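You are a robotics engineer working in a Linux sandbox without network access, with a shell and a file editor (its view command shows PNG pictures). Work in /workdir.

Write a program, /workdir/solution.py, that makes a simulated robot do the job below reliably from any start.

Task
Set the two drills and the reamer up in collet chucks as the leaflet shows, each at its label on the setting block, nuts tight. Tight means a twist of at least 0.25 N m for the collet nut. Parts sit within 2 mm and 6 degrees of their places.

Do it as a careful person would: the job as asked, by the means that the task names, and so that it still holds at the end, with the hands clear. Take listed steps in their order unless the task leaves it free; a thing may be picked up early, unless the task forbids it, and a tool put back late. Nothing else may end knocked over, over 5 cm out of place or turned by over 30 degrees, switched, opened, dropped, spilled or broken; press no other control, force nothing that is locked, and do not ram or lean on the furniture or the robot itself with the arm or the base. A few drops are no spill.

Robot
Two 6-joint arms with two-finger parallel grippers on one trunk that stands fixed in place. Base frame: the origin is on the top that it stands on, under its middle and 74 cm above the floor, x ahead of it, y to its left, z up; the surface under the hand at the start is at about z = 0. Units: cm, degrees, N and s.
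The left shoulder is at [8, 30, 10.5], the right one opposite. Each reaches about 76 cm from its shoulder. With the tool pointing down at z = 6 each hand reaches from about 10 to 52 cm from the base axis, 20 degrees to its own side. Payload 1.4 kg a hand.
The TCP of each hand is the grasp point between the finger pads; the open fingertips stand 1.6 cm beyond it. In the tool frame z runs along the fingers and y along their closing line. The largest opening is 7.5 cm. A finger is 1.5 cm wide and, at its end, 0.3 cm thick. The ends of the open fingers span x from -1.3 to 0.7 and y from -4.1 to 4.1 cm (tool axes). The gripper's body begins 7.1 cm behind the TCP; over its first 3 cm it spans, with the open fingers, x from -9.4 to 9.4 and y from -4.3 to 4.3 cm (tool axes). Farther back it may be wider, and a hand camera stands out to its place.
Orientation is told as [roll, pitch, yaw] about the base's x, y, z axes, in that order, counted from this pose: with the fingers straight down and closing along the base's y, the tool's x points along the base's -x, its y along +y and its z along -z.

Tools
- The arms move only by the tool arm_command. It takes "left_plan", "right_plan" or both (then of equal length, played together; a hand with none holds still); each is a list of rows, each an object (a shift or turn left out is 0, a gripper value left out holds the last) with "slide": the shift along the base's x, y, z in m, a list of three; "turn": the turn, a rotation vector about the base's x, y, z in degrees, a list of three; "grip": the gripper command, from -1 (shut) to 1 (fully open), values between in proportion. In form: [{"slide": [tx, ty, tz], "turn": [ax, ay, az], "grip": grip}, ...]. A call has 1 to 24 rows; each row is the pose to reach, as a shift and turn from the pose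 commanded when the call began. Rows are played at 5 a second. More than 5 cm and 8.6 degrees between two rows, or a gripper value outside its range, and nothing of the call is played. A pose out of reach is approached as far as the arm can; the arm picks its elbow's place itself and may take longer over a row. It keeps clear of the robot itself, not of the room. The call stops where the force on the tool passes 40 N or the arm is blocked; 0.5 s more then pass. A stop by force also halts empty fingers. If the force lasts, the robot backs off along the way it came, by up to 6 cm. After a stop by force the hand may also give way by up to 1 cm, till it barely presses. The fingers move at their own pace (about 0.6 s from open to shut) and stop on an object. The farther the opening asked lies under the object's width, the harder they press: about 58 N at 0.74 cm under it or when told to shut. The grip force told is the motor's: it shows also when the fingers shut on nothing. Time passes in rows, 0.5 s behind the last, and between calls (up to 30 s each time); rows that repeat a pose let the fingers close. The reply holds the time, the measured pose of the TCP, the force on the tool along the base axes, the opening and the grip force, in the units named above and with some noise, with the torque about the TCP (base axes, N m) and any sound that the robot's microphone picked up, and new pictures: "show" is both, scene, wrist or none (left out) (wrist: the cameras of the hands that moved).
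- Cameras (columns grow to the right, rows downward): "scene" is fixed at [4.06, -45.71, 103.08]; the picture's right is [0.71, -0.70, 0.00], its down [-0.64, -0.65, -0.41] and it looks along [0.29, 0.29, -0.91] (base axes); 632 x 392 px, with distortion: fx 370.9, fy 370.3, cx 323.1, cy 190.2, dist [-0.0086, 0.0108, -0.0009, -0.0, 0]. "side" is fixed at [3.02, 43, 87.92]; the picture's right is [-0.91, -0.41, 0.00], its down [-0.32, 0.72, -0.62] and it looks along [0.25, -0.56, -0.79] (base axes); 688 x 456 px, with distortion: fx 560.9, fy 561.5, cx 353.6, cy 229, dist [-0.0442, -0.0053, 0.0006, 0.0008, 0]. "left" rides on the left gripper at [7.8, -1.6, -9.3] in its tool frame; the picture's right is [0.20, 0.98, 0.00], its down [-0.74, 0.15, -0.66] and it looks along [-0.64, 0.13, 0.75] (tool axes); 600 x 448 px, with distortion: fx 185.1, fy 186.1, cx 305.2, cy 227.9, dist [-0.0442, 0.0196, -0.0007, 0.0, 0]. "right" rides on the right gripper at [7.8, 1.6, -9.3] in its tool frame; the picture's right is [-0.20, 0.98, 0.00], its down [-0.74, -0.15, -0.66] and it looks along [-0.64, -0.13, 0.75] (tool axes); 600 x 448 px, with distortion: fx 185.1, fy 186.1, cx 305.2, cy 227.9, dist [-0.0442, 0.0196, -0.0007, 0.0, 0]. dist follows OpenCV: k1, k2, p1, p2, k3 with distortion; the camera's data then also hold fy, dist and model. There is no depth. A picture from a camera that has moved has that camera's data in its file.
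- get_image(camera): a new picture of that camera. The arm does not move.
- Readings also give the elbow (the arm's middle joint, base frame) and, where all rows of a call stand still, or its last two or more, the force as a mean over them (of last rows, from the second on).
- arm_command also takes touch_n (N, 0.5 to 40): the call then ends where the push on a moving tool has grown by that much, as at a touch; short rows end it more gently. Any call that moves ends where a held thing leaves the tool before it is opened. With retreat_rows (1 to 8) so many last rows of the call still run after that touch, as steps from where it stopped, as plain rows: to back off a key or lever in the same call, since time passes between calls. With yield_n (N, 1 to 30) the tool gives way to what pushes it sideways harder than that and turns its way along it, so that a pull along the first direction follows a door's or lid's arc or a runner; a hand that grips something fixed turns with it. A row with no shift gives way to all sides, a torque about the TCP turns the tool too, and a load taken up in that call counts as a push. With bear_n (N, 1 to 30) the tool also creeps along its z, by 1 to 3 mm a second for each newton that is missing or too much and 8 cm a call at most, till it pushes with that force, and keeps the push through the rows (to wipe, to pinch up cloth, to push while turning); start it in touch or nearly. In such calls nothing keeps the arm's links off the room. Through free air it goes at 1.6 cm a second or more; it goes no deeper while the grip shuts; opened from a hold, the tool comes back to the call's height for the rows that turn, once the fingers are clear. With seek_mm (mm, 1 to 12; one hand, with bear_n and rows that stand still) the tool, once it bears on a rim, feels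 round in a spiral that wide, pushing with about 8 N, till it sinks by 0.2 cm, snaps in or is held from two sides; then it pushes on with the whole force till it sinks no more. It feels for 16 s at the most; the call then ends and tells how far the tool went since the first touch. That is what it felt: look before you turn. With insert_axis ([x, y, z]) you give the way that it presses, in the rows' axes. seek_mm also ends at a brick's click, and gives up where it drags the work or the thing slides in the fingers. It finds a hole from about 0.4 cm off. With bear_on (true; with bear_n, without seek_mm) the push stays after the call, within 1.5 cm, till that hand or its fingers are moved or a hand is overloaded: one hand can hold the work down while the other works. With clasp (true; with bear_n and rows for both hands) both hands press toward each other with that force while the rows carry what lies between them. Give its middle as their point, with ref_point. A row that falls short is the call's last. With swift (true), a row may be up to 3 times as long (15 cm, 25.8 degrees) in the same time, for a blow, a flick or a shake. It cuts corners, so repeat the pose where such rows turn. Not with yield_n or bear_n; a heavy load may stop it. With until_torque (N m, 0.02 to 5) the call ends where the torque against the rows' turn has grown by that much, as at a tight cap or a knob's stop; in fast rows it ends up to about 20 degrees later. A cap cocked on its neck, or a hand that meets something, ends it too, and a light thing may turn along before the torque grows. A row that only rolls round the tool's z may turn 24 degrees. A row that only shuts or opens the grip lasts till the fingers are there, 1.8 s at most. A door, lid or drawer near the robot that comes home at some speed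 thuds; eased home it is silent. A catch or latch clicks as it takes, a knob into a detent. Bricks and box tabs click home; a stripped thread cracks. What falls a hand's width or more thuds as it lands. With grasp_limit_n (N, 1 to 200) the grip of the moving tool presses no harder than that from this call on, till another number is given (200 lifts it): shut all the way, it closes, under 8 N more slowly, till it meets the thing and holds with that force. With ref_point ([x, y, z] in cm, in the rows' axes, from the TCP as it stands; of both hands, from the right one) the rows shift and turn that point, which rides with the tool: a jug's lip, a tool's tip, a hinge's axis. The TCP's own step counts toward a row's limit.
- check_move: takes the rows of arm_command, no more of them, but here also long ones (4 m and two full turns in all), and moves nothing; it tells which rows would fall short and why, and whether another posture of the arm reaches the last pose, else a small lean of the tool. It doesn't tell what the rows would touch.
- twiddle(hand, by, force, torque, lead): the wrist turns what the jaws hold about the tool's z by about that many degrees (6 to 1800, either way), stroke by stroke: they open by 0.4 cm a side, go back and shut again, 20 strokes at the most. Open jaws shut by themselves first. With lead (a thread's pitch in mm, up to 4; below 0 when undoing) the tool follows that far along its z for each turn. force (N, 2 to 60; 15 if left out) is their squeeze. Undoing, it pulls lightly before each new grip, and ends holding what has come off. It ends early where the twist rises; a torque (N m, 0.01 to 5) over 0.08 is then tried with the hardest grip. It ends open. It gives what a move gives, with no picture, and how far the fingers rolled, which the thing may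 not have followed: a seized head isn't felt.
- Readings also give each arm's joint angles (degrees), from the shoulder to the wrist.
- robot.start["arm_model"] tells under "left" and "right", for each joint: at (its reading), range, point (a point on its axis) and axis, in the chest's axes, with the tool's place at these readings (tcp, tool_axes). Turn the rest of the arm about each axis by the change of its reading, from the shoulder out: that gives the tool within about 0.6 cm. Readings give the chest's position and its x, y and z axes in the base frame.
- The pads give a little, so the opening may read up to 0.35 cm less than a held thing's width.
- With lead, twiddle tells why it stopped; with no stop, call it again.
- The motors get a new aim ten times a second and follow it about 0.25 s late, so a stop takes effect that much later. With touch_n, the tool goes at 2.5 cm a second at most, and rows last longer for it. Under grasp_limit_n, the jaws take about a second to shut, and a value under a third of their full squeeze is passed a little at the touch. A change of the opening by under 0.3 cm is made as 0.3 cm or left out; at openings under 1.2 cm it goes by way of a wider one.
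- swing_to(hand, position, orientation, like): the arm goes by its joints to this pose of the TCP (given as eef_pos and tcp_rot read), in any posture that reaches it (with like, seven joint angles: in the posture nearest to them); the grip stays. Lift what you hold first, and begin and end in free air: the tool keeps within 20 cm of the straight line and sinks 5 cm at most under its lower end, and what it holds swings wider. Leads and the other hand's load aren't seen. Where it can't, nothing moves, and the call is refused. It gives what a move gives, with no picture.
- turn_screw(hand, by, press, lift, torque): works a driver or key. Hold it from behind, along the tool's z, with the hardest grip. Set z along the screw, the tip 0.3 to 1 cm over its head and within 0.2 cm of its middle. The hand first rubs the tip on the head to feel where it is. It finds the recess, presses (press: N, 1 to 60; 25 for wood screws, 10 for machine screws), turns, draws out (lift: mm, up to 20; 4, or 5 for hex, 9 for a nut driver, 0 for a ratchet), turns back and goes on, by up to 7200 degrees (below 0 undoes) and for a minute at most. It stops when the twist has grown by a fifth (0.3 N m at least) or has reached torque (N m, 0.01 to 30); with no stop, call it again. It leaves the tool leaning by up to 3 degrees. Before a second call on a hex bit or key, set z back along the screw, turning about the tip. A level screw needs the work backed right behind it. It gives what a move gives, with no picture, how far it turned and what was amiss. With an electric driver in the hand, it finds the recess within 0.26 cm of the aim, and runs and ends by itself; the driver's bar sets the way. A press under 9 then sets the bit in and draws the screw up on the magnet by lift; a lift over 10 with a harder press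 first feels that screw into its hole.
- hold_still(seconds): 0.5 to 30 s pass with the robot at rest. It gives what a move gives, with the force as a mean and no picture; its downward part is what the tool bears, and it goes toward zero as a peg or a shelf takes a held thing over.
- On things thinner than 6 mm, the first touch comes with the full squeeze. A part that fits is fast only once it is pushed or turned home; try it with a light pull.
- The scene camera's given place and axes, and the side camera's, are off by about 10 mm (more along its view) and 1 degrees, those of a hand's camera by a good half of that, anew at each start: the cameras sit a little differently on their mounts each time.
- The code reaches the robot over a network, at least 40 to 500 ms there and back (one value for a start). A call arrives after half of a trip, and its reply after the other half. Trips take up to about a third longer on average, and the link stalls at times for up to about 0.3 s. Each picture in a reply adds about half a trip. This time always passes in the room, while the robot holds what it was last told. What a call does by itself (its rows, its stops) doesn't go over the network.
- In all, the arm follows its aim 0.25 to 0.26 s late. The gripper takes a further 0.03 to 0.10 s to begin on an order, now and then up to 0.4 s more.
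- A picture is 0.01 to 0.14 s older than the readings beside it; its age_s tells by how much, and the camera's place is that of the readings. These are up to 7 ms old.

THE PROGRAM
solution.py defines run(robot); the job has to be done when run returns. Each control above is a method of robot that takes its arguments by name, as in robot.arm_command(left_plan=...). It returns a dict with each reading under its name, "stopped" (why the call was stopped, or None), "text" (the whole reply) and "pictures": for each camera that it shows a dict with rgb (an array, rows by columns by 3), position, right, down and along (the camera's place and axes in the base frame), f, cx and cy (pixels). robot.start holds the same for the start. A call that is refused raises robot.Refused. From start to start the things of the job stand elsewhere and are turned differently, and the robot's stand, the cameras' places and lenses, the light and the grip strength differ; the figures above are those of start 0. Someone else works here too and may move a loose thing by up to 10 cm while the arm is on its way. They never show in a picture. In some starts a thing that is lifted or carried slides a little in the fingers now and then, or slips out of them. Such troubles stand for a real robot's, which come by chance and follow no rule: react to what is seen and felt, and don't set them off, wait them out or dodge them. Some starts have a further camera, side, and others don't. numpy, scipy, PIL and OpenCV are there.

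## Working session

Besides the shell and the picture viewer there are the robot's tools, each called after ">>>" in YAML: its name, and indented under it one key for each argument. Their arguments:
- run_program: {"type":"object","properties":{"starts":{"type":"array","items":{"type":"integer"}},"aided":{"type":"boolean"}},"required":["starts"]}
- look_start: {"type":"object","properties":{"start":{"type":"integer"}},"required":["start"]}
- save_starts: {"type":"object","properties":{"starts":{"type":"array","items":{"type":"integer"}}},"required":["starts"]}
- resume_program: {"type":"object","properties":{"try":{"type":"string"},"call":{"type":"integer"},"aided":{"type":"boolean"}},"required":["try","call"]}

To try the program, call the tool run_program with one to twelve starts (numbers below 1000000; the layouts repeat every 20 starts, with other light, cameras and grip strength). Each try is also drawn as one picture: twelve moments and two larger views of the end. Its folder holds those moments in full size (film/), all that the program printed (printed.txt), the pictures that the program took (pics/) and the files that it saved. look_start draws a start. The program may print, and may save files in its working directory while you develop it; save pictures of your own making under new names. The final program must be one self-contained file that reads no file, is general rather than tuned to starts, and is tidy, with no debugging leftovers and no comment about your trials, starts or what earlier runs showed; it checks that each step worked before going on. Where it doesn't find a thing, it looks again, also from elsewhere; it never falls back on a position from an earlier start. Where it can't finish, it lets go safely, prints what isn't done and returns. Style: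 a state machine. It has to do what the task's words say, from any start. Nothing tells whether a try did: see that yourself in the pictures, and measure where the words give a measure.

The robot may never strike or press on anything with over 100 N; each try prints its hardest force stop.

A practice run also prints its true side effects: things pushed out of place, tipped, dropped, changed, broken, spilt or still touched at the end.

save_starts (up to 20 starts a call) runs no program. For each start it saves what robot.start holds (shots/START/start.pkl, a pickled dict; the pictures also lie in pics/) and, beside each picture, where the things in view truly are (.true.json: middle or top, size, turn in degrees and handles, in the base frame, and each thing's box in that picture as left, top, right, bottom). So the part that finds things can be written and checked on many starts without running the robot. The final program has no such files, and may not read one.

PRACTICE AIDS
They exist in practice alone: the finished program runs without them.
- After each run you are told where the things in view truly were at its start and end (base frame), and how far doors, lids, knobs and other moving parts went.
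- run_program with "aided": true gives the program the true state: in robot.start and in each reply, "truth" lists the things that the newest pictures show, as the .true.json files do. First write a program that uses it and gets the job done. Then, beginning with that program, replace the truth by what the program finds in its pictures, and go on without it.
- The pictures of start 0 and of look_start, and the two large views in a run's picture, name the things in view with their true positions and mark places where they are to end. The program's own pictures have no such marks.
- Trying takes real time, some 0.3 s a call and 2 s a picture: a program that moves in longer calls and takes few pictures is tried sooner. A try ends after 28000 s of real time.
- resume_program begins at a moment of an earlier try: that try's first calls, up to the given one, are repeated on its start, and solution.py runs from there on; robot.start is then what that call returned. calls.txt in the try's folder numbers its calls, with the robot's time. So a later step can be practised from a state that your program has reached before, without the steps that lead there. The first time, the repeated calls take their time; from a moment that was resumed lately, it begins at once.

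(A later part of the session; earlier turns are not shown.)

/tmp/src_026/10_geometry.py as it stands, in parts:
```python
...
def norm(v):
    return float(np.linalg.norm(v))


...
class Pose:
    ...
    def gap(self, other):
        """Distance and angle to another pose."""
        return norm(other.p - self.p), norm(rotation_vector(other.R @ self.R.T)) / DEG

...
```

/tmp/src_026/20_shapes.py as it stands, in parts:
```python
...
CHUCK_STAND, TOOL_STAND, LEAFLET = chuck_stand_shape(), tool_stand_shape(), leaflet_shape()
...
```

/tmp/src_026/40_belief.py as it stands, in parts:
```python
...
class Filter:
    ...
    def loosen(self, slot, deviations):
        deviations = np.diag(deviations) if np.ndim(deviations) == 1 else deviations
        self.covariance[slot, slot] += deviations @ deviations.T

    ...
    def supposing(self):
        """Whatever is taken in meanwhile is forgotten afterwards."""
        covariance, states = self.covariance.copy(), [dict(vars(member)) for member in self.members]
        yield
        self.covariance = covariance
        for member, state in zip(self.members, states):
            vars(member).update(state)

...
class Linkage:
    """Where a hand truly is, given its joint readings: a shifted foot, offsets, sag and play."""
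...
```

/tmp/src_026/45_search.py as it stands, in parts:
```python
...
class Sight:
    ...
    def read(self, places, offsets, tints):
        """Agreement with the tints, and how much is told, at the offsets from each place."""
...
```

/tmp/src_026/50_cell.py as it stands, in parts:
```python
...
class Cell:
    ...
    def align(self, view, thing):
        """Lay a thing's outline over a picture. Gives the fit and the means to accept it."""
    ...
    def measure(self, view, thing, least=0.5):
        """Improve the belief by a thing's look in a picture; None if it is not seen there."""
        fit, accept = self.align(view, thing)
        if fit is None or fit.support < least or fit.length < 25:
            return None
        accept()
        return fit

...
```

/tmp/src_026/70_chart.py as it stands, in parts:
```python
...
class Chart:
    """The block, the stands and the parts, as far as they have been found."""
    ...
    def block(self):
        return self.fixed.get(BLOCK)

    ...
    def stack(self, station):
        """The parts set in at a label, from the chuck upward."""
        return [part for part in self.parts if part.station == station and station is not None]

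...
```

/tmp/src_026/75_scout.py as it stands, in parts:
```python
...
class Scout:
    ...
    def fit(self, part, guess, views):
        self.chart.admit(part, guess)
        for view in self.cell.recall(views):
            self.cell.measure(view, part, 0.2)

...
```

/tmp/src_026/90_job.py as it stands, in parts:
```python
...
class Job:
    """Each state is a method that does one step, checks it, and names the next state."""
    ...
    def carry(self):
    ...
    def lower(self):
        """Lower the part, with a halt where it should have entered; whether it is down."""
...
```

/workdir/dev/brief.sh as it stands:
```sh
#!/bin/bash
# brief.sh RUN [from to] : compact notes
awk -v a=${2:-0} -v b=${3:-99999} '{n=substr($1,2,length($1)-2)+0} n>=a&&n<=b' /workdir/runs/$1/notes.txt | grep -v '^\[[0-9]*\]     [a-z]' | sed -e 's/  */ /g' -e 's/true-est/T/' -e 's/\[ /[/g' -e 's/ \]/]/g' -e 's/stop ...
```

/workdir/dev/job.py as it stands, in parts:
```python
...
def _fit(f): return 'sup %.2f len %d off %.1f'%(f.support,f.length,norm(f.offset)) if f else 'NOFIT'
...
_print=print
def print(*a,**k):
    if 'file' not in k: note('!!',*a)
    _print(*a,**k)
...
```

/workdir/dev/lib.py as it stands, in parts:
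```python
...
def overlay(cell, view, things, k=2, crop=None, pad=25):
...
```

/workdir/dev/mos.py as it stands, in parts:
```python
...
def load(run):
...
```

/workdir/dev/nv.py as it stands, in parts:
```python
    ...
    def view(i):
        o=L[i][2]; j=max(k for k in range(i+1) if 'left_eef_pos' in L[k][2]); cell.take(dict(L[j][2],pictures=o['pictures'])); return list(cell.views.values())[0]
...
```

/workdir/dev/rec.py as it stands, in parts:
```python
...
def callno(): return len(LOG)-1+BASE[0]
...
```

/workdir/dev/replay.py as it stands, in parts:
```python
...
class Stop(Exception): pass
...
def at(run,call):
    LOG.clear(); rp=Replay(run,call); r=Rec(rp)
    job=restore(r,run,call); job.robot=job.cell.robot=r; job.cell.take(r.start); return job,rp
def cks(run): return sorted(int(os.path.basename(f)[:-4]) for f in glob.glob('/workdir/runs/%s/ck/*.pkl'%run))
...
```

```bash
cd /workdir && W=140 dev/brief.sh 026_start175 94 210 | grep -v "resemblance\|== \(APPROACH\|GRASP\|INSERT\|RELEASE\)"
```

```text
[94] stopped: row 5 (left hand): the force on the tool changed by as much as was asked; the c
[94] play p [25.67 10.83 3.63] w 3.12 F [0.9 -1.2 -0.7] T [0.03 -0.06 -0.02]
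[95] grip p [25.64 10.71 3.68] w 5.33 F [-0.45 0.31 -0.05] T [0.03 0.04 0.02]
[96] track l chuck [25.77 13.23 2.28] yaw -0.4 tilt 90.4 T [0.73 -1.03 0.12] yaw 178.0 tilt 90 sup 0.57 len 356 off 2.2
[96] == CHOOSE t=346
[96] plan left chuck [25.77 13.23 2.28] yaw -0.4 tilt 90.4 T [0.73 -1.03 0.12] yaw 178.0 tilt 90 -> 0 pitch 60 tilt 42
[97] track l chuck [25.78 13.25 2.29] yaw -0.3 tilt 90.4 T [0.72 -1.05 0.11] yaw 178.0 tilt 90 sup 0.49 len 386 off 1.3
[98] track l chuck [25.76 13.26 2.32] yaw -0.5 tilt 90.2 T [0.74 -1.06 0.08] yaw 178.0 tilt 90 sup 0.51 len 388 off 1.2
[99] play p [25.3 9.7 3.07] w 5.33 F [-0.14 -0.84 -0.03] T [-0.01 -0.02 -0.02]
[100] grip p [25.3 9.7 3.07] w 3.12 F [0.03 -0.11 0.21] T [0.03 -0.01 0.03]
[101] track l chuck [25.71 12.57 3.75] yaw -3.2 tilt 87.5 T [0.69 -1.07 0.05] yaw 176.0 tilt 87 sup 0.51 len 416 off 1.6
[101] == CARRY t=355
[103] watch [-20.03 -4.01 10.44]
[105] track l chuck [30.36 -6.71 10.67] yaw -88.1 tilt 5.4 T [0.44 -0.79 -0.07] yaw 98.0 tilt 5 sup 0.61 len 416 off 1.0
[105] track r chuck [30.36 -6.71 10.67] yaw -88.1 tilt 5.4 T [0.44 -0.79 -0.07] yaw 98.0 tilt 5 NOFIT
[105] track r chuck [30.51 -7.6 10.86] yaw -142.8 tilt 3.3 T [0.29 0.1 -0.26] yaw 98.0 tilt 5 sup 0.65 len 254 off 3.1
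[105] == CARRY t=367
[108] watch [-11.72 -17.75 16.01]
[110] track l chuck [29.89 -8.33 10.02] yaw -80.7 tilt 5.6 T [0.21 -0.67 -0.02] yaw 150.0 tilt 5 sup 0.62 len 425 off 3.8
[110] track r chuck [29.8 -8.22 10.04] yaw -29.9 tilt 4.2 T [0.3 -0.78 -0.04] yaw 150.0 tilt 5 sup 0.64 len 186 off 1.3
[110] == CARRY t=384
[113] watch [-20.11 -4.05 10.42]
[115] track l chuck [30.59 -9.04 11.3] yaw -86.7 tilt 2.5 T [0.41 -0.76 -0.1] yaw 92.0 tilt 3 sup 0.54 len 410 off 1.2
[115] track r chuck [30.58 -9.81 11.44] yaw -82.3 tilt 2.0 T [0.42 0.01 -0.24] yaw 92.0 tilt 3 sup 0.61 len 276 off 2.3
[117] track l chuck [30.91 -8.3 10.17] yaw -91.4 tilt 0.3 T [0.39 -0.6 -0.07] yaw 84.0 tilt 1 sup 0.59 len 349 off 2.1
[117] track r chuck [30.99 -8.93 10.34] yaw -148.2 tilt 0.5 T [0.31 0.03 -0.24] yaw 84.0 tilt 1 sup 0.64 len 278 off 3.1
[119] track l chuck [30. -8.26 9.32] yaw -35.2 tilt 1.9 T [0.1 -0.64 -0.02] yaw 142.0 tilt 1 sup 0.68 len 379 off 2.6
[119] track r chuck [30.49 -8.91 9.55] yaw -9.7 tilt 1.1 T [-0.39 0.01 -0.25] yaw 142.0 tilt 1 sup 0.56 len 182 off 2.3
[119] load [0.09 4.26 1.12] F [-0.38 1.27 -3.41] w 3.12
[119] !! insert: the left arm cannot reach along its way
[119] == RECOVER t=411
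[120] == CARRY t=415
[120] !other seat None True
[123] watch [-15.99 -14.13 15.23]
[125] track l chuck [29.82 -8.01 10.13] yaw -46.6 tilt 2.1 T [0.28 -0.59 0.07] yaw 137.0 tilt 1 sup 0.57 len 414 off 2.2
[125] track r chuck [29.78 -7.88 10.22] yaw -45.3 tilt 1.4 T [0.32 -0.72 -0.02] yaw 137.0 tilt 1 sup 0.54 len 185 off 0.8
[125] == CARRY t=426
[125] !other seat None False
[127] watch None
[127] track l chuck [26.59 11.97 4.91] yaw -15.0 tilt 82.2 T [0.61 -1.07 0.09] yaw 163.0 tilt 82 sup 0.55 len 415 off 2.1
[128] stopped: row 13 (left hand): the force on the tool changed by as much as was asked; the 
[128] play p [25.89 10.72 3.16] w 3.12 F [0.45 -0.58 1.67] T [-0.02 0. -0.03]
[129] grip p [25.9 10.73 3.17] w 5.33 F [0.08 -0.16 -0.13] T [-0.03 0.01 -0.02]
[130] track l chuck [26.68 14.37 2.22] yaw 0.7 tilt 90.9 T [0.92 -0.97 0.18] yaw 177.0 tilt 90 sup 0.56 len 358 off 2.1
[130] == CHOOSE t=446
[130] plan left chuck [26.68 14.37 2.22] yaw 0.7 tilt 90.9 T [0.92 -0.97 0.18] yaw 177.0 tilt 90 -> 0 pitch 75 tilt 22
[131] track l chuck [26.76 14.38 2.2] yaw 2.2 tilt 91.2 T [0.84 -0.98 0.2] yaw 177.0 tilt 90 sup 0.59 len 332 off 2.6
[132] track l chuck [26.81 14.36 2.18] yaw 2.1 tilt 91.1 T [0.79 -0.96 0.22] yaw 177.0 tilt 90 sup 0.54 len 356 off 1.8
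[133] play p [26.82 11.23 2.55] w 5.33 F [-0.02 -0.34 0.08] T [0. 0.01 -0.01]
[134] grip p [26.73 11.18 2.51] w 3.18 F [-0.51 -0.08 0.87] T [0. 0. 0.02]
[135] track l chuck [27.38 13.67 2.83] yaw -65.0 tilt 63.8 T [0.82 -0.97 0.07] yaw 100.0 tilt 63 sup 0.52 len 370 off 1.1
[135] == CARRY t=455
[137] watch [-20.03 -3.97 10.47]
[139] track l chuck [30.2 -7.47 10.45] yaw -92.2 tilt 2.6 T [0.5 -0.73 -0.05] yaw 82.0 tilt 2 sup 0.60 len 427 off 1.9
[139] track r chuck [30.2 -7.47 10.45] yaw -92.2 tilt 2.6 T [0.5 -0.73 -0.05] yaw 82.0 tilt 2 NOFIT
[139] track r chuck [30.23 -8.28 10.65] yaw -170.9 tilt 1.1 T [0.47 0.08 -0.25] yaw 82.0 tilt 2 sup 0.57 len 226 off 1.9
[139] == CARRY t=466
[142] watch [-7.38 -22.94 18.94]
[144] track l chuck [29.46 -9.22 10.78] yaw -11.4 tilt 2.2 T [0.24 -0.68 0.02] yaw 162.0 tilt 2 sup 0.59 len 429 off 1.5
[144] track r chuck [29.38 -9.17 10.82] yaw -14.5 tilt 1.9 T [0.32 -0.73 -0.02] yaw 162.0 tilt 2 sup 0.72 len 129 off 1.1
[144] == CARRY t=486
[147] watch [-18.32 -8.99 10.5]
[149] track l chuck [30.6 -8.28 10.43] yaw -89.0 tilt 2.2 T [0.4 -0.62 -0.03] yaw 88.0 tilt 3 sup 0.56 len 456 off 0.8
[149] track r chuck [30.69 -9.02 10.65] yaw -140.2 tilt 2.1 T [0.31 0.12 -0.25] yaw 88.0 tilt 3 sup 0.68 len 208 off 1.6
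[149] == CARRY t=503
[153] watch [-7.08 -21.59 12.17]
[155] track l chuck [29.81 -8.47 10.57] yaw -38.5 tilt 2.0 T [0.29 -0.63 0.03] yaw 138.0 tilt 2 sup 0.65 len 423 off 1.8
[155] track r chuck [29.79 -8.51 10.67] yaw -119.3 tilt 2.6 T [0.31 -0.59 -0.07] yaw 138.0 tilt 2 sup 0.65 len 166 off 1.0
[155] == CARRY t=521
[159] watch [-7.45 -22.96 18.95]
[161] track l chuck [30.57 -9.23 10.98] yaw -9.9 tilt 1.7 T [0.33 -0.67 0.02] yaw 167.0 tilt 2 sup 0.61 len 412 off 1.0
[161] track r chuck [30.46 -9.21 10.99] yaw -9.5 tilt 1.6 T [0.44 -0.69 0.01] yaw 167.0 tilt 2 sup 0.64 len 150 off 0.3
[161] == CARRY t=539
[161] !other seat None False
[164] watch None
[164] track l chuck [25.83 13.75 3.65] yaw 36.7 tilt 84.4 T [1.07 -0.85 -0.05] yaw -144.0 tilt 83 sup 0.61 len 418 off 0.9
[165] stopped: row 5 (left hand): the force on the tool changed by as much as was asked; the c
[165] play p [25.78 17.33 3.13] w 3.12 F [-0.4 -0.4 4.2] T [0.89 -0.22 0.12]
[166] grip p [25.66 17.22 3.4] w 5.29 F [-2.38 1.13 6.36] T [0.75 -0.22 0.33]
[167] track l chuck [25.47 14.16 2.32] yaw -4.6 tilt 91.0 T [1.03 -0.86 0.08] yaw 180.0 tilt 90 sup 0.57 len 418 off 2.1
[167] == CHOOSE t=561
[167] plan left chuck [25.47 14.16 2.32] yaw -4.6 tilt 91.0 T [1.03 -0.86 0.08] yaw 180.0 tilt 90 -> 0 pitch 53 tilt 38
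[168] track l chuck [25.49 14.16 2.34] yaw -3.8 tilt 90.8 T [1.01 -0.86 0.06] yaw 180.0 tilt 90 sup 0.59 len 406 off 1.1
[169] track l chuck [25.48 14.13 2.34] yaw -3.8 tilt 90.8 T [1.02 -0.83 0.06] yaw 180.0 tilt 90 sup 0.56 len 416 off 1.4
[170] play p [25.48 17.46 2.62] w 5.33 F [0.01 0.23 0.79] T [0. 0.04 0.03]
[171] grip p [25.5 17.48 2.63] w 3.13 F [-0.21 0.22 0.18] T [-0.02 0.02 0.]
[172] track l chuck [25.44 14.54 3.57] yaw 44.9 tilt 80.9 T [0.96 -0.74 -0.07] yaw -141.0 tilt 80 sup 0.58 len 367 off 2.6
[172] == CARRY t=570
[176] watch [-20.58 -4.18 7.92]
[178] track l chuck [30.16 -8.27 10.24] yaw -87.9 tilt 2.3 T [0.44 -0.63 -0.04] yaw 87.0 tilt 1 sup 0.59 len 409 off 1.1
[178] track r chuck [30.16 -8.27 10.24] yaw -87.9 tilt 2.3 T [0.44 -0.63 -0.04] yaw 87.0 tilt 1 NOFIT
[178] track r chuck [30.4 -9.01 10.39] yaw -142.3 tilt 1.9 T [0.2 0.11 -0.19] yaw 87.0 tilt 1 sup 0.62 len 199 off 2.1
[178] == CARRY t=587
[183] watch [-7.14 -21.89 12.13]
[185] track l chuck [29.88 -8.9 10.73] yaw -37.3 tilt 1.6 T [0.22 -0.6 -0.03] yaw 138.0 tilt 2 sup 0.63 len 406 off 1.6
[185] track r chuck [29.84 -8.9 10.85] yaw -119.0 tilt 1.6 T [0.26 -0.6 -0.15] yaw 138.0 tilt 2 sup 0.64 len 164 off 1.2
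[185] == CARRY t=608
[190] watch [-7.93 -24.85 14.49]
[192] track l chuck [30.95 -9.24 10.96] yaw -9.2 tilt 0.7 T [-0.05 -0.76 0.14] yaw 168.0 tilt 2 sup 0.60 len 351 off 1.5
[192] track r chuck [30.62 -9.28 11.18] yaw 63.8 tilt 1.0 T [0.28 -0.72 -0.08] yaw 168.0 tilt 2 sup 0.67 len 158 off 1.8
[192] == CARRY t=627
[192] !other seat None True
[196] watch [-19.04 -9.48 15.17]
[198] track l chuck [30.3 -7.92 9.97] yaw -69.2 tilt 2.1 T [0.4 -0.68 -0.07] yaw 105.0 tilt 1 sup 0.63 len 424 off 1.5
[198] track r chuck [30.32 -8.04 10.11] yaw 11.1 tilt 3.0 T [0.38 -0.56 -0.21] yaw 105.0 tilt 1 sup 0.62 len 150 off 1.1
[198] == CARRY t=645
[201] watch [-16.04 -14.15 15.38]
[203] track l chuck [30.64 -8.61 10.57] yaw -67.0 tilt 1.0 T [0.36 -0.69 -0.07] yaw 109.0 tilt 1 sup 0.61 len 373 off 1.5
[203] track r chuck [30.65 -8.62 10.56] yaw -67.3 tilt 1.1 T [0.35 -0.68 -0.06] yaw 109.0 tilt 1 sup 0.57 len 151 off 0.9
[203] == CARRY t=660
[203] !other seat None False
[206] watch None
[206] track l chuck [25.95 13.7 3.57] yaw 2.8 tilt 89.5 T [0.95 -0.8 0.23] yaw -172.0 tilt 88 sup 0.61 len 365 off 1.5
[207] stopped: row 6 (left hand): the force on the tool changed by as much as was asked; the c
[207] play p [26.15 17.44 2.73] w 3.12 F [-0.3 -0.1 0.1] T [0.03 -0.01 0.]
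[208] grip p [26.18 17.43 2.77] w 5.33 F [0.03 -0.03 0.65] T [0.02 -0.04 0.05]
[209] track l chuck [26.03 14.09 2.33] yaw -2.7 tilt 90.8 T [0.97 -0.79 0.07] yaw -180.0 tilt 90 sup 0.55 len 433 off 1.8
[209] END t=683 cpu=160 rss=391
```

View /workdir/runs/026_start175/film.png

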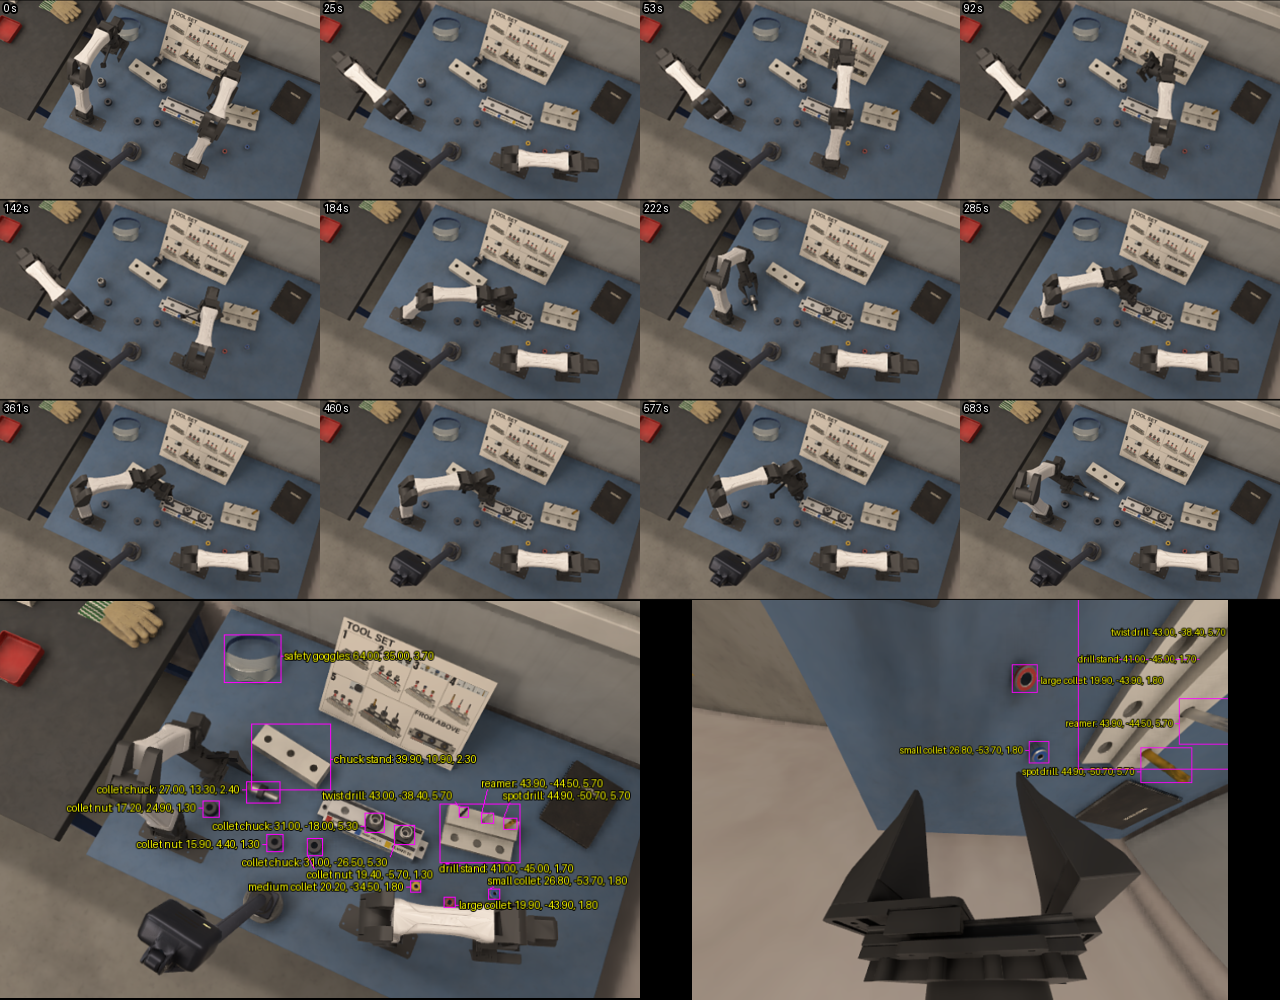

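```bash
cd /workdir && cat dev/strip.py; cat > /tmp/t.py <<'E'
exec(open('/workdir/dev/replay.py').read())
exec(open('/workdir/dev/job.py').read())
_out=sys.stdout; ims=[]
_sl=Job.see_load
def probe(s,views):
    part=s.move.part; cell=s.cell
    ims.append(overlay(cell,views[0],[part,s.chart.block],1.0))
    ims.append(overlay(cell,views[1],[part,s.chart.block,*s.chart.stack(1)],1.0))
    ims.append(overlay(cell,views[1],[part,s.chart.block,*s.chart.stack(1)],448,part,60))
    _sl(s,views)
    ims.append(overlay(cell,views[1],[part,s.chart.block,*s.chart.stack(1)],448,part,60))
    raise Stop()
Job.see_load=probe
for c in (101,):
    job,rp=at('026_start175',c); _J[0]=job
    try: job.carry()
    except Stop as e: pass
h=448
cv2.imwrite('/workdir/v/o.png',np.vstack([np.hstack(ims[:2]),np.hstack([cv2.resize(i,(600,600)) for i in ims[2:]])]))
E
python3 /tmp/t.py
```

```text
# strip.py RUN:call:steps ... : replay and overlay the final belief on each wrist picture
exec(open('/workdir/dev/replay.py').read())
exec(open('/workdir/dev/job.py').read())
if not os.environ.get('V'): _out=open('/dev/null','w')
IMS=[]; JOB=[None]; K=int(os.environ.get('K',300))
def snap():
    job=JOB[0]
    if not job or not job.move: return
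    m=job.move; v=job.cell.views.get(m.arm.name)
    if v is None or getattr(v,'_done',0): return
    v._done=1; im=v.image; v.image=(np.clip(im,0,400)/255)**0.7*210
    things=[m.part]+job.chart.stack(m.seat.station)
    try: IMS.append(label(overlay(job.cell,v,things if not os.environ.get('RAW') else things,k=K,crop=m.part,pad=int(os.environ.get('PAD',25))),'%s %d'%(JOB[1][-3:],callno())))
    except Exception as e: print(e)
    v.image=im
_g=Rec.__getattr__
def _gg(s,name):
    f=_g(s,name)
    def c(**k):
        snap(); return f(**k)
    return c
Rec.__getattr__=_gg
for a in sys.argv[1:]:
    r,c,n=a.split(':'); JOB[:]=[None]; job,rp=at(r,int(c)); JOB[:]=[job,r]; BASE[0]=int(c)
    try:
        for i in range(int(n)): note('==',job.state.name); job.step()
    except Stop as e: print('stop',e)
    snap()
out(IMS[:int(os.environ.get('N',24))],int(os.environ.get('C',5)))
[103]   watch [-20.03  -4.01  10.44]
[105]   track l chuck [30.36 -6.71 10.67] yaw -88.1 tilt 5.4 true-est [ 0.44 -0.79 -0.07] yaw 98.0 tilt 5 sup 0.61 len 416 off 1.0
[105]   track r chuck [30.36 -6.71 10.67] yaw -88.1 tilt 5.4 true-est [ 0.44 -0.79 -0.07] yaw 98.0 tilt 5 NOFIT
[105]   track r chuck [30.51 -7.6  10.86] yaw -142.8 tilt 3.3 true-est [ 0.29  0.1  -0.26] yaw 98.0 tilt 5 sup 0.65 len 254 off 3.1
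```

View /workdir/v/o.png

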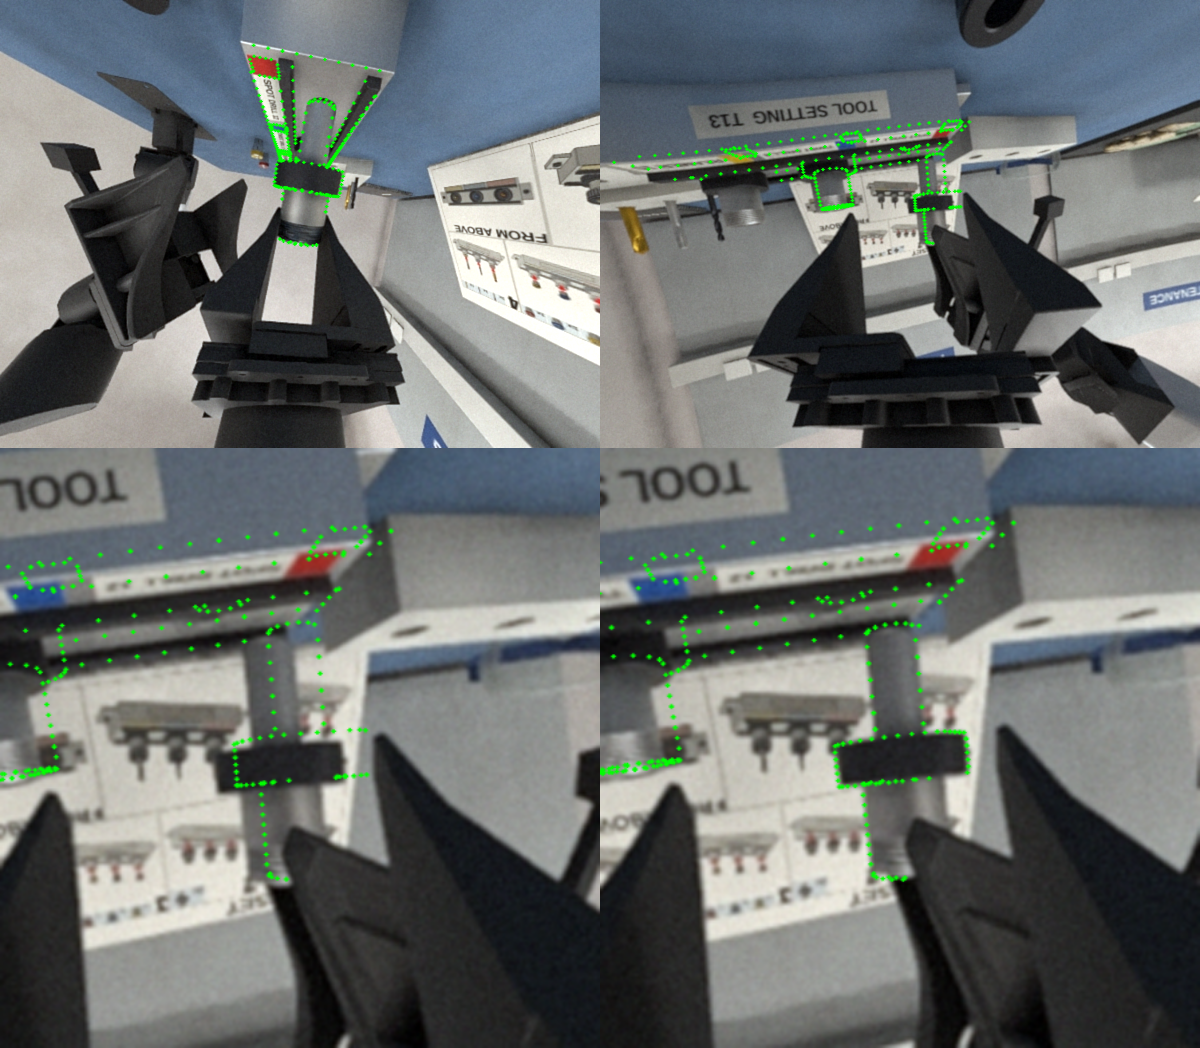

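```bash
cd /workdir && cat > dev/bf.py <<'E'
# block fits in wrist views, as is and with loosened play
exec(open('/workdir/dev/replay.py').read())
exec(open('/workdir/dev/job.py').read())
import re
_out=open('/dev/null','w')
_b=Chart.bearings
def probe(s,view):
    cell=s.cell; arm=next((a for a in cell.arms if a.camera is view.camera),None)
    if arm and s.block and norm(s.block.centre-view.eye)<40 and not getattr(view,'_p',0):
        view._p=1; res=[]
        for k in (0,5):
            with cell.kalman.supposing():
                cell.measure(view,arm.hand,0.55); sl=arm.linkage.slot
                cell.kalman.loosen(slice(sl.stop-6,sl.stop),Linkage.PLAY*k)
                before=view.camera.pose; fit,acc=cell.align(view,s.block)
                if fit: acc(); res.append((fit.support,fit.length,norm(fit.offset),*before.gap(view.camera.pose)))
            if not fit or res[0][0]>0.62 and res[0][2]<3.5: break
        N[0]+=1
        if len(res)==2 and res[0][1]>60: _print(RUN,callno(),arm.name[0],'W' if _J[0].watcher is arm else ' ',_J[0].state.name,' | '.join('sup %.2f len %d off %.1f d %.2f a %.1f'%r for r in res),'q',np.round(arm.linkage.q),'***'*(res[1][0]>res[0][0]+0.08),flush=True)
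    return _b(s,view)
Chart.bearings=probe; N=[0]
for RUN in sys.argv[1:]:
    for c in cks(RUN)[1:]:
        try:
            job,rp=at(RUN,c)
            if job.state.name in os.environ.get('S','CARRY').split(): _J[0]=job; getattr(job,job.state.name.lower())()
        except (Stop,Setback,KeyError,AttributeError) as e: pass
    _print(RUN,N)
E
(timeout 560 python3 dev/bf.py 026_start160 026_start167 026_start177 > /tmp/a.txt 2>&1 &); timeout 560 python3 dev/bf.py 026_start175 026_start165 026_start173; cat /tmp/a.txt
```

```text
Traceback (most recent call last):
  File "/workdir/dev/bf.py", line 26, in <module>
    if job.state.name in os.environ.get('S','CARRY').split(): _J[0]=job; getattr(job,job.state.name.lower())()
                                                                         ~~~~~~~~~~~~~~~~~~~~~~~~~~~~~~~~~~~^^
  File "/workdir/src/90_job.py", line 239, in carry
    self.see_load(self.see_seat())
                  ~~~~~~~~~~~~~^^
  File "/workdir/src/90_job.py", line 192, in see_seat
    views = [self.chart.look(arm) for arm in (self.move.arm, self.watcher) if arm]
             ~~~~~~~~~~~~~~~^^^^^
  File "/workdir/src/70_chart.py", line 181, in look
    return self.bearings(self.cell.picture(arm.name))
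           ~~~~~~~~~~~~~^^^^^^^^^^^^^^^^^^^^^^^^^^^^^
  File "/workdir/dev/bf.py", line 19, in probe
    if len(res)==2 and res[0][1]>60: _print(RUN,callno(),arm.name[0],'W' if _J[0].watcher is arm else ' ',_J[0].state.name,' | '.join('sup %.2f len %d off %.1f d %.2f a %.1f'%r for r in res),'q',np.round(arm.linkage.q),'***'*(res[1][0]>res[0][0]+0.08),flush=True)
                                                                                                                                                                                                                           ~~~~~^^~~~~~~~~~~~~~~~~~~~~~~~~~
TypeError: can't multiply sequence by non-int of type 'numpy.bool'Traceback (most recent call last):
  File "/workdir/dev/bf.py", line 26, in <module>
    if job.state.name in os.environ.get('S','CARRY').split(): _J[0]=job; getattr(job,job.state.name.lower())()
                                                                         ~~~~~~~~~~~~~~~~~~~~~~~~~~~~~~~~~~~^^
  File "/workdir/src/90_job.py", line 239, in carry
    self.see_load(self.see_seat())
                  ~~~~~~~~~~~~~^^
  File "/workdir/src/90_job.py", line 192, in see_seat
    views = [self.chart.look(arm) for arm in (self.move.arm, self.watcher) if arm]
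             ~~~~~~~~~~~~~~~^^^^^
  File "/workdir/src/70_chart.py", line 181, in look
    return self.bearings(self.cell.picture(arm.name))
           ~~~~~~~~~~~~~^^^^^^^^^^^^^^^^^^^^^^^^^^^^^
  File "/workdir/dev/bf.py", line 19, in probe
    if len(res)==2 and res[0][1]>60: _print(RUN,callno(),arm.name[0],'W' if _J[0].watcher is arm else ' ',_J[0].state.name,' | '.join('sup %.2f len %d off %.1f d %.2f a %.1f'%r for r in res),'q',np.round(arm.linkage.q),'***'*(res[1][0]>res[0][0]+0.08),flush=True)
                                                                                                                                                                                                                           ~~~~~^^~~~~~~~~~~~~~~~~~~~~~~~~~
TypeError: can't multiply sequence by non-int of type 'numpy.bool'
```

```bash
cd /workdir && sed -i "s/'\*\*\*'\*(res\[1\]\[0\]>res\[0\]\[0\]+0.08)/'***'*int(res[1][0]>res[0][0]+0.08)/" dev/bf.py
(timeout 560 python3 dev/bf.py 026_start160 026_start167 026_start177 > /tmp/a.txt 2>&1 &); timeout 560 python3 dev/bf.py 026_start175 026_start165 026_start173 | cut -c1-190; cut -c1-190 /tmp/a.txt
```

```text
026_start175 41 l   CARRY sup 0.62 len 762 off 1.8 d 0.13 a 0.4 | sup 0.66 len 760 off 1.3 d 0.28 a 0.8 q [ 58.  42.  49.  58.  78. -12.] 
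026_start175 66 r W CARRY sup 0.52 len 784 off 2.4 d 0.11 a 0.2 | sup 0.54 len 786 off 1.4 d 0.23 a 0.2 q [ 72. -35. 141.  35. 132.  36.] 
026_start175 81 r W CARRY sup 0.51 len 783 off 1.9 d 0.05 a 0.2 | sup 0.54 len 785 off 1.5 d 0.22 a 0.3 q [ 72. -35. 140.  36. 133.  37.] 
026_start175 105 r W CARRY sup 0.50 len 779 off 1.9 d 0.09 a 0.3 | sup 0.54 len 776 off 1.5 d 0.18 a 0.4 q [ 72. -35. 140.  36. 133.  38.] 
026_start175 109 l   CARRY sup 0.60 len 816 off 2.9 d 0.15 a 0.2 | sup 0.65 len 809 off 1.7 d 0.29 a 0.5 q [ 63.   5. 113.   9. 107.   9.] 
026_start175 114 l   CARRY sup 0.55 len 680 off 1.5 d 0.02 a 0.2 | sup 0.60 len 692 off 0.8 d 0.13 a 0.5 q [ 41.  16.  96.  27.  38. -35.] 
026_start175 115 r W CARRY sup 0.49 len 790 off 2.9 d 0.12 a 0.5 | sup 0.53 len 792 off 1.7 d 0.19 a 0.5 q [ 73. -35. 140.  36. 133.  38.] 
026_start175 139 r W CARRY sup 0.48 len 779 off 3.9 d 0.18 a 0.6 | sup 0.55 len 769 off 2.0 d 0.16 a 0.9 q [ 73. -35. 140.  36. 133.  37.] 
026_start175 149 r W CARRY sup 0.52 len 753 off 3.2 d 0.13 a 0.4 | sup 0.57 len 730 off 1.3 d 0.13 a 0.5 q [ 58. -50. 148.  28. 111.  12.] 
026_start175 178 r W CARRY sup 0.53 len 726 off 4.1 d 0.19 a 0.7 | sup 0.54 len 702 off 1.3 d 0.24 a 1.0 q [ 80. -38. 147.  31. 141.  40.] 
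026_start175 198 r W CARRY sup 0.64 len 822 off 3.9 d 0.14 a 0.6 | sup 0.68 len 809 off 1.3 d 0.15 a 0.7 q [ 54. -41. 131.  45. 105.  12.] 
026_start175 [44]
026_start165 69 l W CARRY sup 0.61 len 393 off 1.8 d 0.15 a 0.4 | sup 0.62 len 386 off 1.1 d 0.25 a 0.6 q [ 56. -11. 127.  13.  74. -10.] 
026_start165 76 l W CARRY sup 0.58 len 396 off 1.8 d 0.14 a 0.3 | sup 0.60 len 389 off 1.2 d 0.24 a 0.3 q [ 56. -12. 127.  13.  74. -10.] 
026_start165 83 l W CARRY sup 0.48 len 414 off 1.3 d 0.09 a 0.3 | sup 0.54 len 424 off 1.7 d 0.44 a 0.9 q [ 33.  30.  66.  83.  34. -85.] 
026_start165 90 l W CARRY sup 0.59 len 388 off 1.2 d 0.08 a 0.2 | sup 0.58 len 387 off 0.9 d 0.14 a 0.4 q [ 56. -11. 127.  14.  74. -10.] 
026_start165 97 l W CARRY sup 0.49 len 415 off 1.4 d 0.09 a 0.2 | sup 0.52 len 424 off 1.7 d 0.29 a 1.0 q [ 33.  30.  67.  82.  34. -84.] 
026_start165 100 r   CARRY sup 0.82 len 204 off 7.3 d 0.49 a 0.8 | sup 0.92 len 204 off 2.2 d 0.69 a 1.0 q [-10.  30. 105.  53.  30.   4.] ***
026_start165 119 r   CARRY sup 0.59 len 670 off 3.9 d 0.27 a 0.6 | sup 0.59 len 670 off 1.7 d 0.33 a 0.4 q [ 59. -40. 142.  34. 128.  29.] 
026_start165 120 l W CARRY sup 0.50 len 356 off 1.2 d 0.07 a 0.2 | sup 0.52 len 353 off 1.5 d 0.21 a 0.4 q [ 56.  -8. 137.  -7.  72.  -8.] 
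026_start165 126 r   CARRY sup 0.59 len 473 off 2.5 d 0.17 a 0.3 | sup 0.64 len 475 off 2.6 d 0.31 a 0.4 q [ 49. -44. 143.  29. 112.  16.] 
026_start165 127 l W CARRY sup 0.47 len 354 off 1.3 d 0.06 a 0.2 | sup 0.52 len 348 off 1.9 d 0.21 a 0.5 q [ 56.  -8. 137.  -7.  72.  -8.] 
026_start165 133 r   CARRY sup 0.62 len 444 off 2.7 d 0.15 a 0.4 | sup 0.61 len 444 off 0.8 d 0.16 a 0.5 q [ 61. -32. 137.  37. 138.  41.] 
026_start165 134 l W CARRY sup 0.54 len 343 off 1.2 d 0.07 a 0.2 | sup 0.55 len 343 off 1.0 d 0.19 a 0.4 q [ 54. -16. 138.  -1.  71.  -9.] 
026_start165 140 r   CARRY sup 0.57 len 524 off 1.7 d 0.12 a 0.3 | sup 0.58 len 524 off 1.3 d 0.20 a 0.3 q [ 52. -42. 142.  31. 121.  25.] 
026_start165 141 l W CARRY sup 0.44 len 353 off 1.4 d 0.07 a 0.2 | sup 0.50 len 349 off 2.0 d 0.22 a 0.4 q [ 56.  -8. 137.  -7.  72.  -8.] 
026_start165 216 l W CARRY sup 0.60 len 293 off 1.1 d 0.07 a 0.2 | sup 0.65 len 303 off 1.5 d 0.30 a 0.6 q [68. 14. 94. 12. 83. -2.] 
026_start165 264 l W CARRY sup 0.60 len 491 off 1.3 d 0.07 a 0.2 | sup 0.61 len 478 off 0.9 d 0.13 a 0.2 q [ 67. -14. 126.   8.  96.   5.] 
026_start165 [79]
026_start173 86 r W CARRY sup 0.69 len 559 off 4.0 d 0.16 a 0.5 | sup 0.71 len 563 off 2.0 d 0.24 a 0.7 q [ -5. -22. 128.  59.  35. -74.] 
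026_start173 [97]
026_start160 47 r   CARRY sup 0.49 len 449 off 3.5 d 0.22 a 0.5 | sup 0.49 len 450 off 3.9 d 0.64 a 2.2 q [ 26.  26.  90.  56.  77. -61.] 
026_start160 62 l W CARRY sup 0.54 len 554 off 2.9 d 0.12 a 0.4 | sup 0.55 len 554 off 0.9 d 0.07 a 0.6 q [ 43.  53.  39.  62.  31. -62.] 
026_start160 127 r W CARRY sup 0.54 len 753 off 2.7 d 0.08 a 0.4 | sup 0.56 len 748 off 1.3 d 0.12 a 0.5 q [ 49. -47. 148.  28. 105.  13.] 
026_start160 131 l   CARRY sup 0.61 len 754 off 1.4 d 0.11 a 0.2 | sup 0.62 len 753 off 1.9 d 0.22 a 0.4 q [ 61.  11.  97.  24. 100.   9.] 
026_start160 201 l W CARRY sup 0.58 len 313 off 1.6 d 0.08 a 0.3 | sup 0.63 len 299 off 1.7 d 0.37 a 0.7 q [ 60.   8. 102.   7.  78.  -5.] 
026_start160 249 l W CARRY sup 0.58 len 483 off 1.2 d 0.04 a 0.2 | sup 0.59 len 483 off 1.0 d 0.11 a 0.2 q [ 56. -21. 131.   5.  87.  -0.] 
026_start160 [23]
026_start167 116 l W CARRY sup 0.61 len 360 off 1.8 d 0.11 a 0.2 | sup 0.64 len 371 off 1.1 d 0.26 a 0.5 q [65. 20. 83. 16. 82. -1.] 
026_start167 [39]
026_start177 154 r   CARRY sup 0.59 len 712 off 2.0 d 0.07 a 0.4 | sup 0.78 len 729 off 1.4 d 0.25 a 0.7 q [ 79.   2. 118.  69. 139. -77.] ***
026_start177 155 l W CARRY sup 0.60 len 386 off 1.8 d 0.14 a 0.3 | sup 0.61 len 394 off 1.2 d 0.39 a 0.4 q [ 32.  22.  81.  73.  26. -86.] 
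026_start177 214 l W CARRY sup 0.57 len 281 off 1.8 d 0.19 a 0.2 | sup 0.61 len 282 off 1.4 d 0.41 a 0.5 q [ 49.  45.  46.  58.  30. -54.] 
026_start177 [62]
```

```bash
cd /workdir && cat > /tmp/t.py <<'E'
exec(open('/workdir/dev/replay.py').read())
exec(open('/workdir/dev/job.py').read())
_out=sys.stdout; ims=[]
def probe(s,views):
    part=s.move.part; cell=s.cell; view=views[1]; arm=s.watcher
    _print('errors',arm.linkage.errors); _print('sd',np.sqrt(np.diag(cell.kalman.covariance))[arm.linkage.slot])
    for k in (0,5,10,20):
      with cell.kalman.supposing():
        sl=arm.linkage.slot; cell.kalman.loosen(slice(sl.stop-6,sl.stop),Linkage.PLAY*k); before=view.camera.pose
        fit,acc=cell.align(view,s.chart.block); acc()
        _print(k,_fit(fit),before.gap(view.camera.pose),[_fit(cell.align(view,t)[0]) for t in (*s.chart.stack(1),*s.chart.stack(2),part,s.chart.fixed[CHUCK_STAND],s.chart.fixed[TOOL_STAND])])
        im=overlay(cell,view,[part,s.chart.block,*s.chart.stack(1),*s.chart.stack(2),s.chart.fixed[CHUCK_STAND]],2.4)
        ims.append(im[200:620,0:1150])
    raise Stop()
Job.see_load=probe
for c in (101,):
    job,rp=at('026_start175',c); _J[0]=job
    try: job.carry()
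    except Stop as e: pass
cv2.imwrite('/workdir/v/o.png',np.vstack([ims[0],ims[2],ims[3]]))
E
python3 /tmp/t.py
```

```text
[103]   watch [-20.03  -4.01  10.44]
errors [ 0.75  0.38 -0.23  0.   -0.02  0.    0.55  0.53  0.24  2.    0.94  5.99 -0.28  0.23  0.02 -0.32 -0.04  0.18 -0.55 -0.01 -0.01  0.08  0.49  0.11]
sd [0.23 0.17 0.09 0.   0.   0.   0.34 0.11 0.23 0.2  0.07 0.07 0.07 0.09 0.08 0.11 0.08 0.07 0.1  0.09 0.08 0.12 0.11 0.12]
0 sup 0.20 len 786 off 1.4 (0.024608635484668007, 0.12128945523962678) ['sup 0.20 len 240 off 0.9', 'sup 0.22 len 281 off 0.6', 'sup 0.56 len 270 off 6.0', 'sup 0.68 len 366 off 1.4', 'sup 0.14 len 222 off 0.9']
5 sup 0.54 len 770 off 2.4 (0.3264422550297685, 1.4963800300409174) ['sup 0.57 len 238 off 1.8', 'sup 0.41 len 285 off 1.9', 'sup 0.64 len 260 off 1.3', 'sup 0.16 len 354 off 0.6', 'sup 0.88 len 185 off 2.8']
10 sup 0.53 len 776 off 1.2 (0.3164980447557473, 1.4870324689310233) ['sup 0.57 len 238 off 2.0', 'sup 0.41 len 285 off 1.8', 'sup 0.65 len 260 off 1.6', 'sup 0.16 len 353 off 0.8', 'sup 0.89 len 185 off 2.2']
20 sup 0.52 len 772 off 0.5 (0.3852647182194325, 1.4103790508041556) ['sup 0.58 len 237 off 2.1', 'sup 0.40 len 285 off 1.9', 'sup 0.67 len 291 off 1.6', 'sup 0.17 len 356 off 0.8', 'sup 0.88 len 173 off 1.1']
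```

View /workdir/v/o.png

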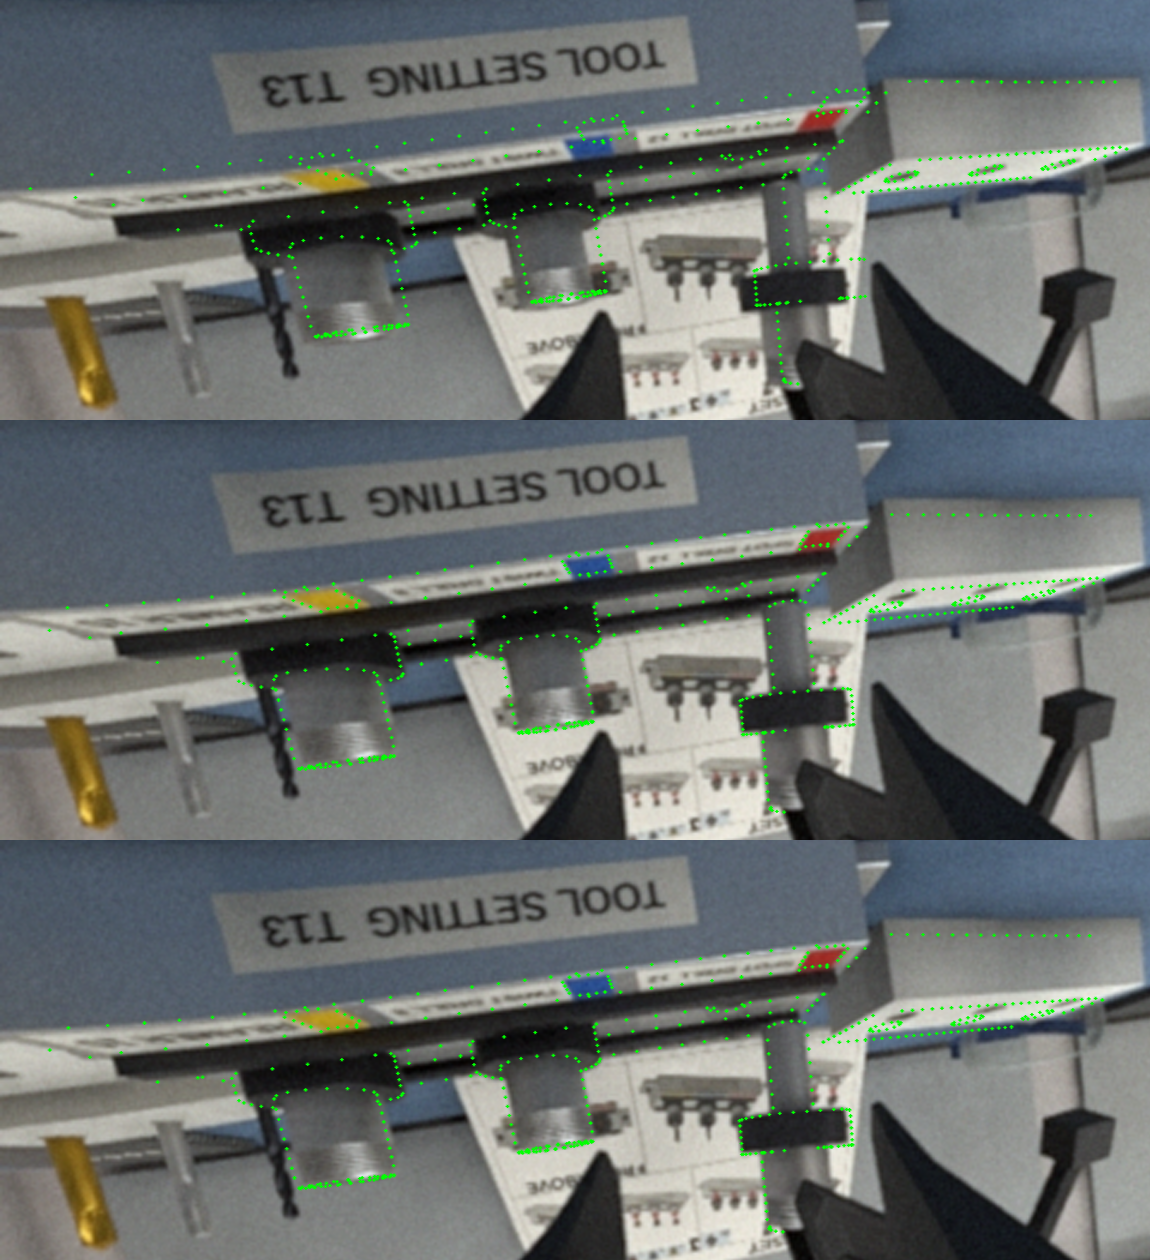

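```bash
cd /workdir && cat > dev/mv.py <<'E'
# when do stands move
import sys,pickle,glob,re,numpy as np
for d in sorted(sum([glob.glob('/workdir/runs/%s*'%a) for a in sys.argv[1:]],[])):
    L=pickle.load(open(d+'/log.pkl','rb')); notes=open(d+'/notes.txt').read(); S=[(int(c),s) for c,s in re.findall(r'\[(\d+)\] == (\w+)',notes)]
    last={}; out=[]
    for i,(n,k,o) in enumerate(L):
        for t in o.get('truth',[]):
            if 'stand' in t['name'] or t['name'] in('notebook','safety goggles','leaflet'):
                p=np.r_[t['centre'],t['yaw']/8]
                if t['name'] in last and np.abs(p-last[t['name']][1]).max()>0.24:
                    j=last[t['name']][0]; out.append('%s %d-%d %s %s'%(t['name'],j,i,np.round((p-last[t['name']][1])*(1,1,1,8),1),[s for c,s in S if c<i][-1]))
                last[t['name']]=(i,p)
    if out: print(d.split('/')[-1],'; '.join(out))
E
python3 dev/mv.py 020 021 022 023 024 025 026
```

```text
020_start100 chuck stand 23-24 [-0.5  0.2  0.   2. ] GRASP
021_start120 leaflet 73-74 [ 0.  -0.3  0.   1. ] GRASP
025_start144 notebook 628-629 [ 0.4 -0.3  0.   0. ] GRASP; notebook 630-631 [ 0.6 -0.3  0.   0. ] RECOVER; notebook 634-635 [ 0.5 -0.6  0.   0. ] GRASP; notebook 637-638 [ 0.3 -0.3  0.   0. ] RECOVER; notebook 638-639 [-0.3  0.3  0.   0. ] RECOVER; notebook 642-643 [ 0.5 -0.3  0.   0. ] GRASP; notebook 644-645 [ 0.5 -0.3  0.  -1. ] RECOVER; notebook 649-650 [ 0.3 -0.3  0.   1. ] GRASP; notebook 652-653 [ 0.4 -0.2  0.   0. ] RECOVER; notebook 659-660 [ 0.5 -0.4  0.   1. ] RECOVER; notebook 666-667 [ 0.3 -0.3  0.   0. ] RECOVER; notebook 671-672 [ 0.2 -0.4  0.   1. ] GRASP; notebook 674-675 [ 0.3 -0.2  0.   0. ] RECOVER; notebook 682-683 [ 0.5 -0.3  0.  -1. ] GRASP
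025_start149 chuck stand 21-22 [0.2 0.  0.  2. ] CARRY; chuck stand 326-327 [0.3 0.  0.  2. ] CARRY
025_start150 leaflet 239-240 [0.3 0.1 0.  0. ] CARRY
026_start165 leaflet 104-105 [0.3 0.1 0.  0. ] GRASP; leaflet 105-106 [ 0.6  0.2  0.  -1. ] GRASP; leaflet 108-109 [0.5 0.1 0.  0. ] RECOVER
026_start175 chuck stand 51-52 [-2.4  0.3  0.   2. ] CARRY
026_start177 chuck stand 44-45 [-0.3  0.   0.   1. ] GRASP; leaflet 189-190 [0.4 0.1 0.  0. ] RECOVER
```

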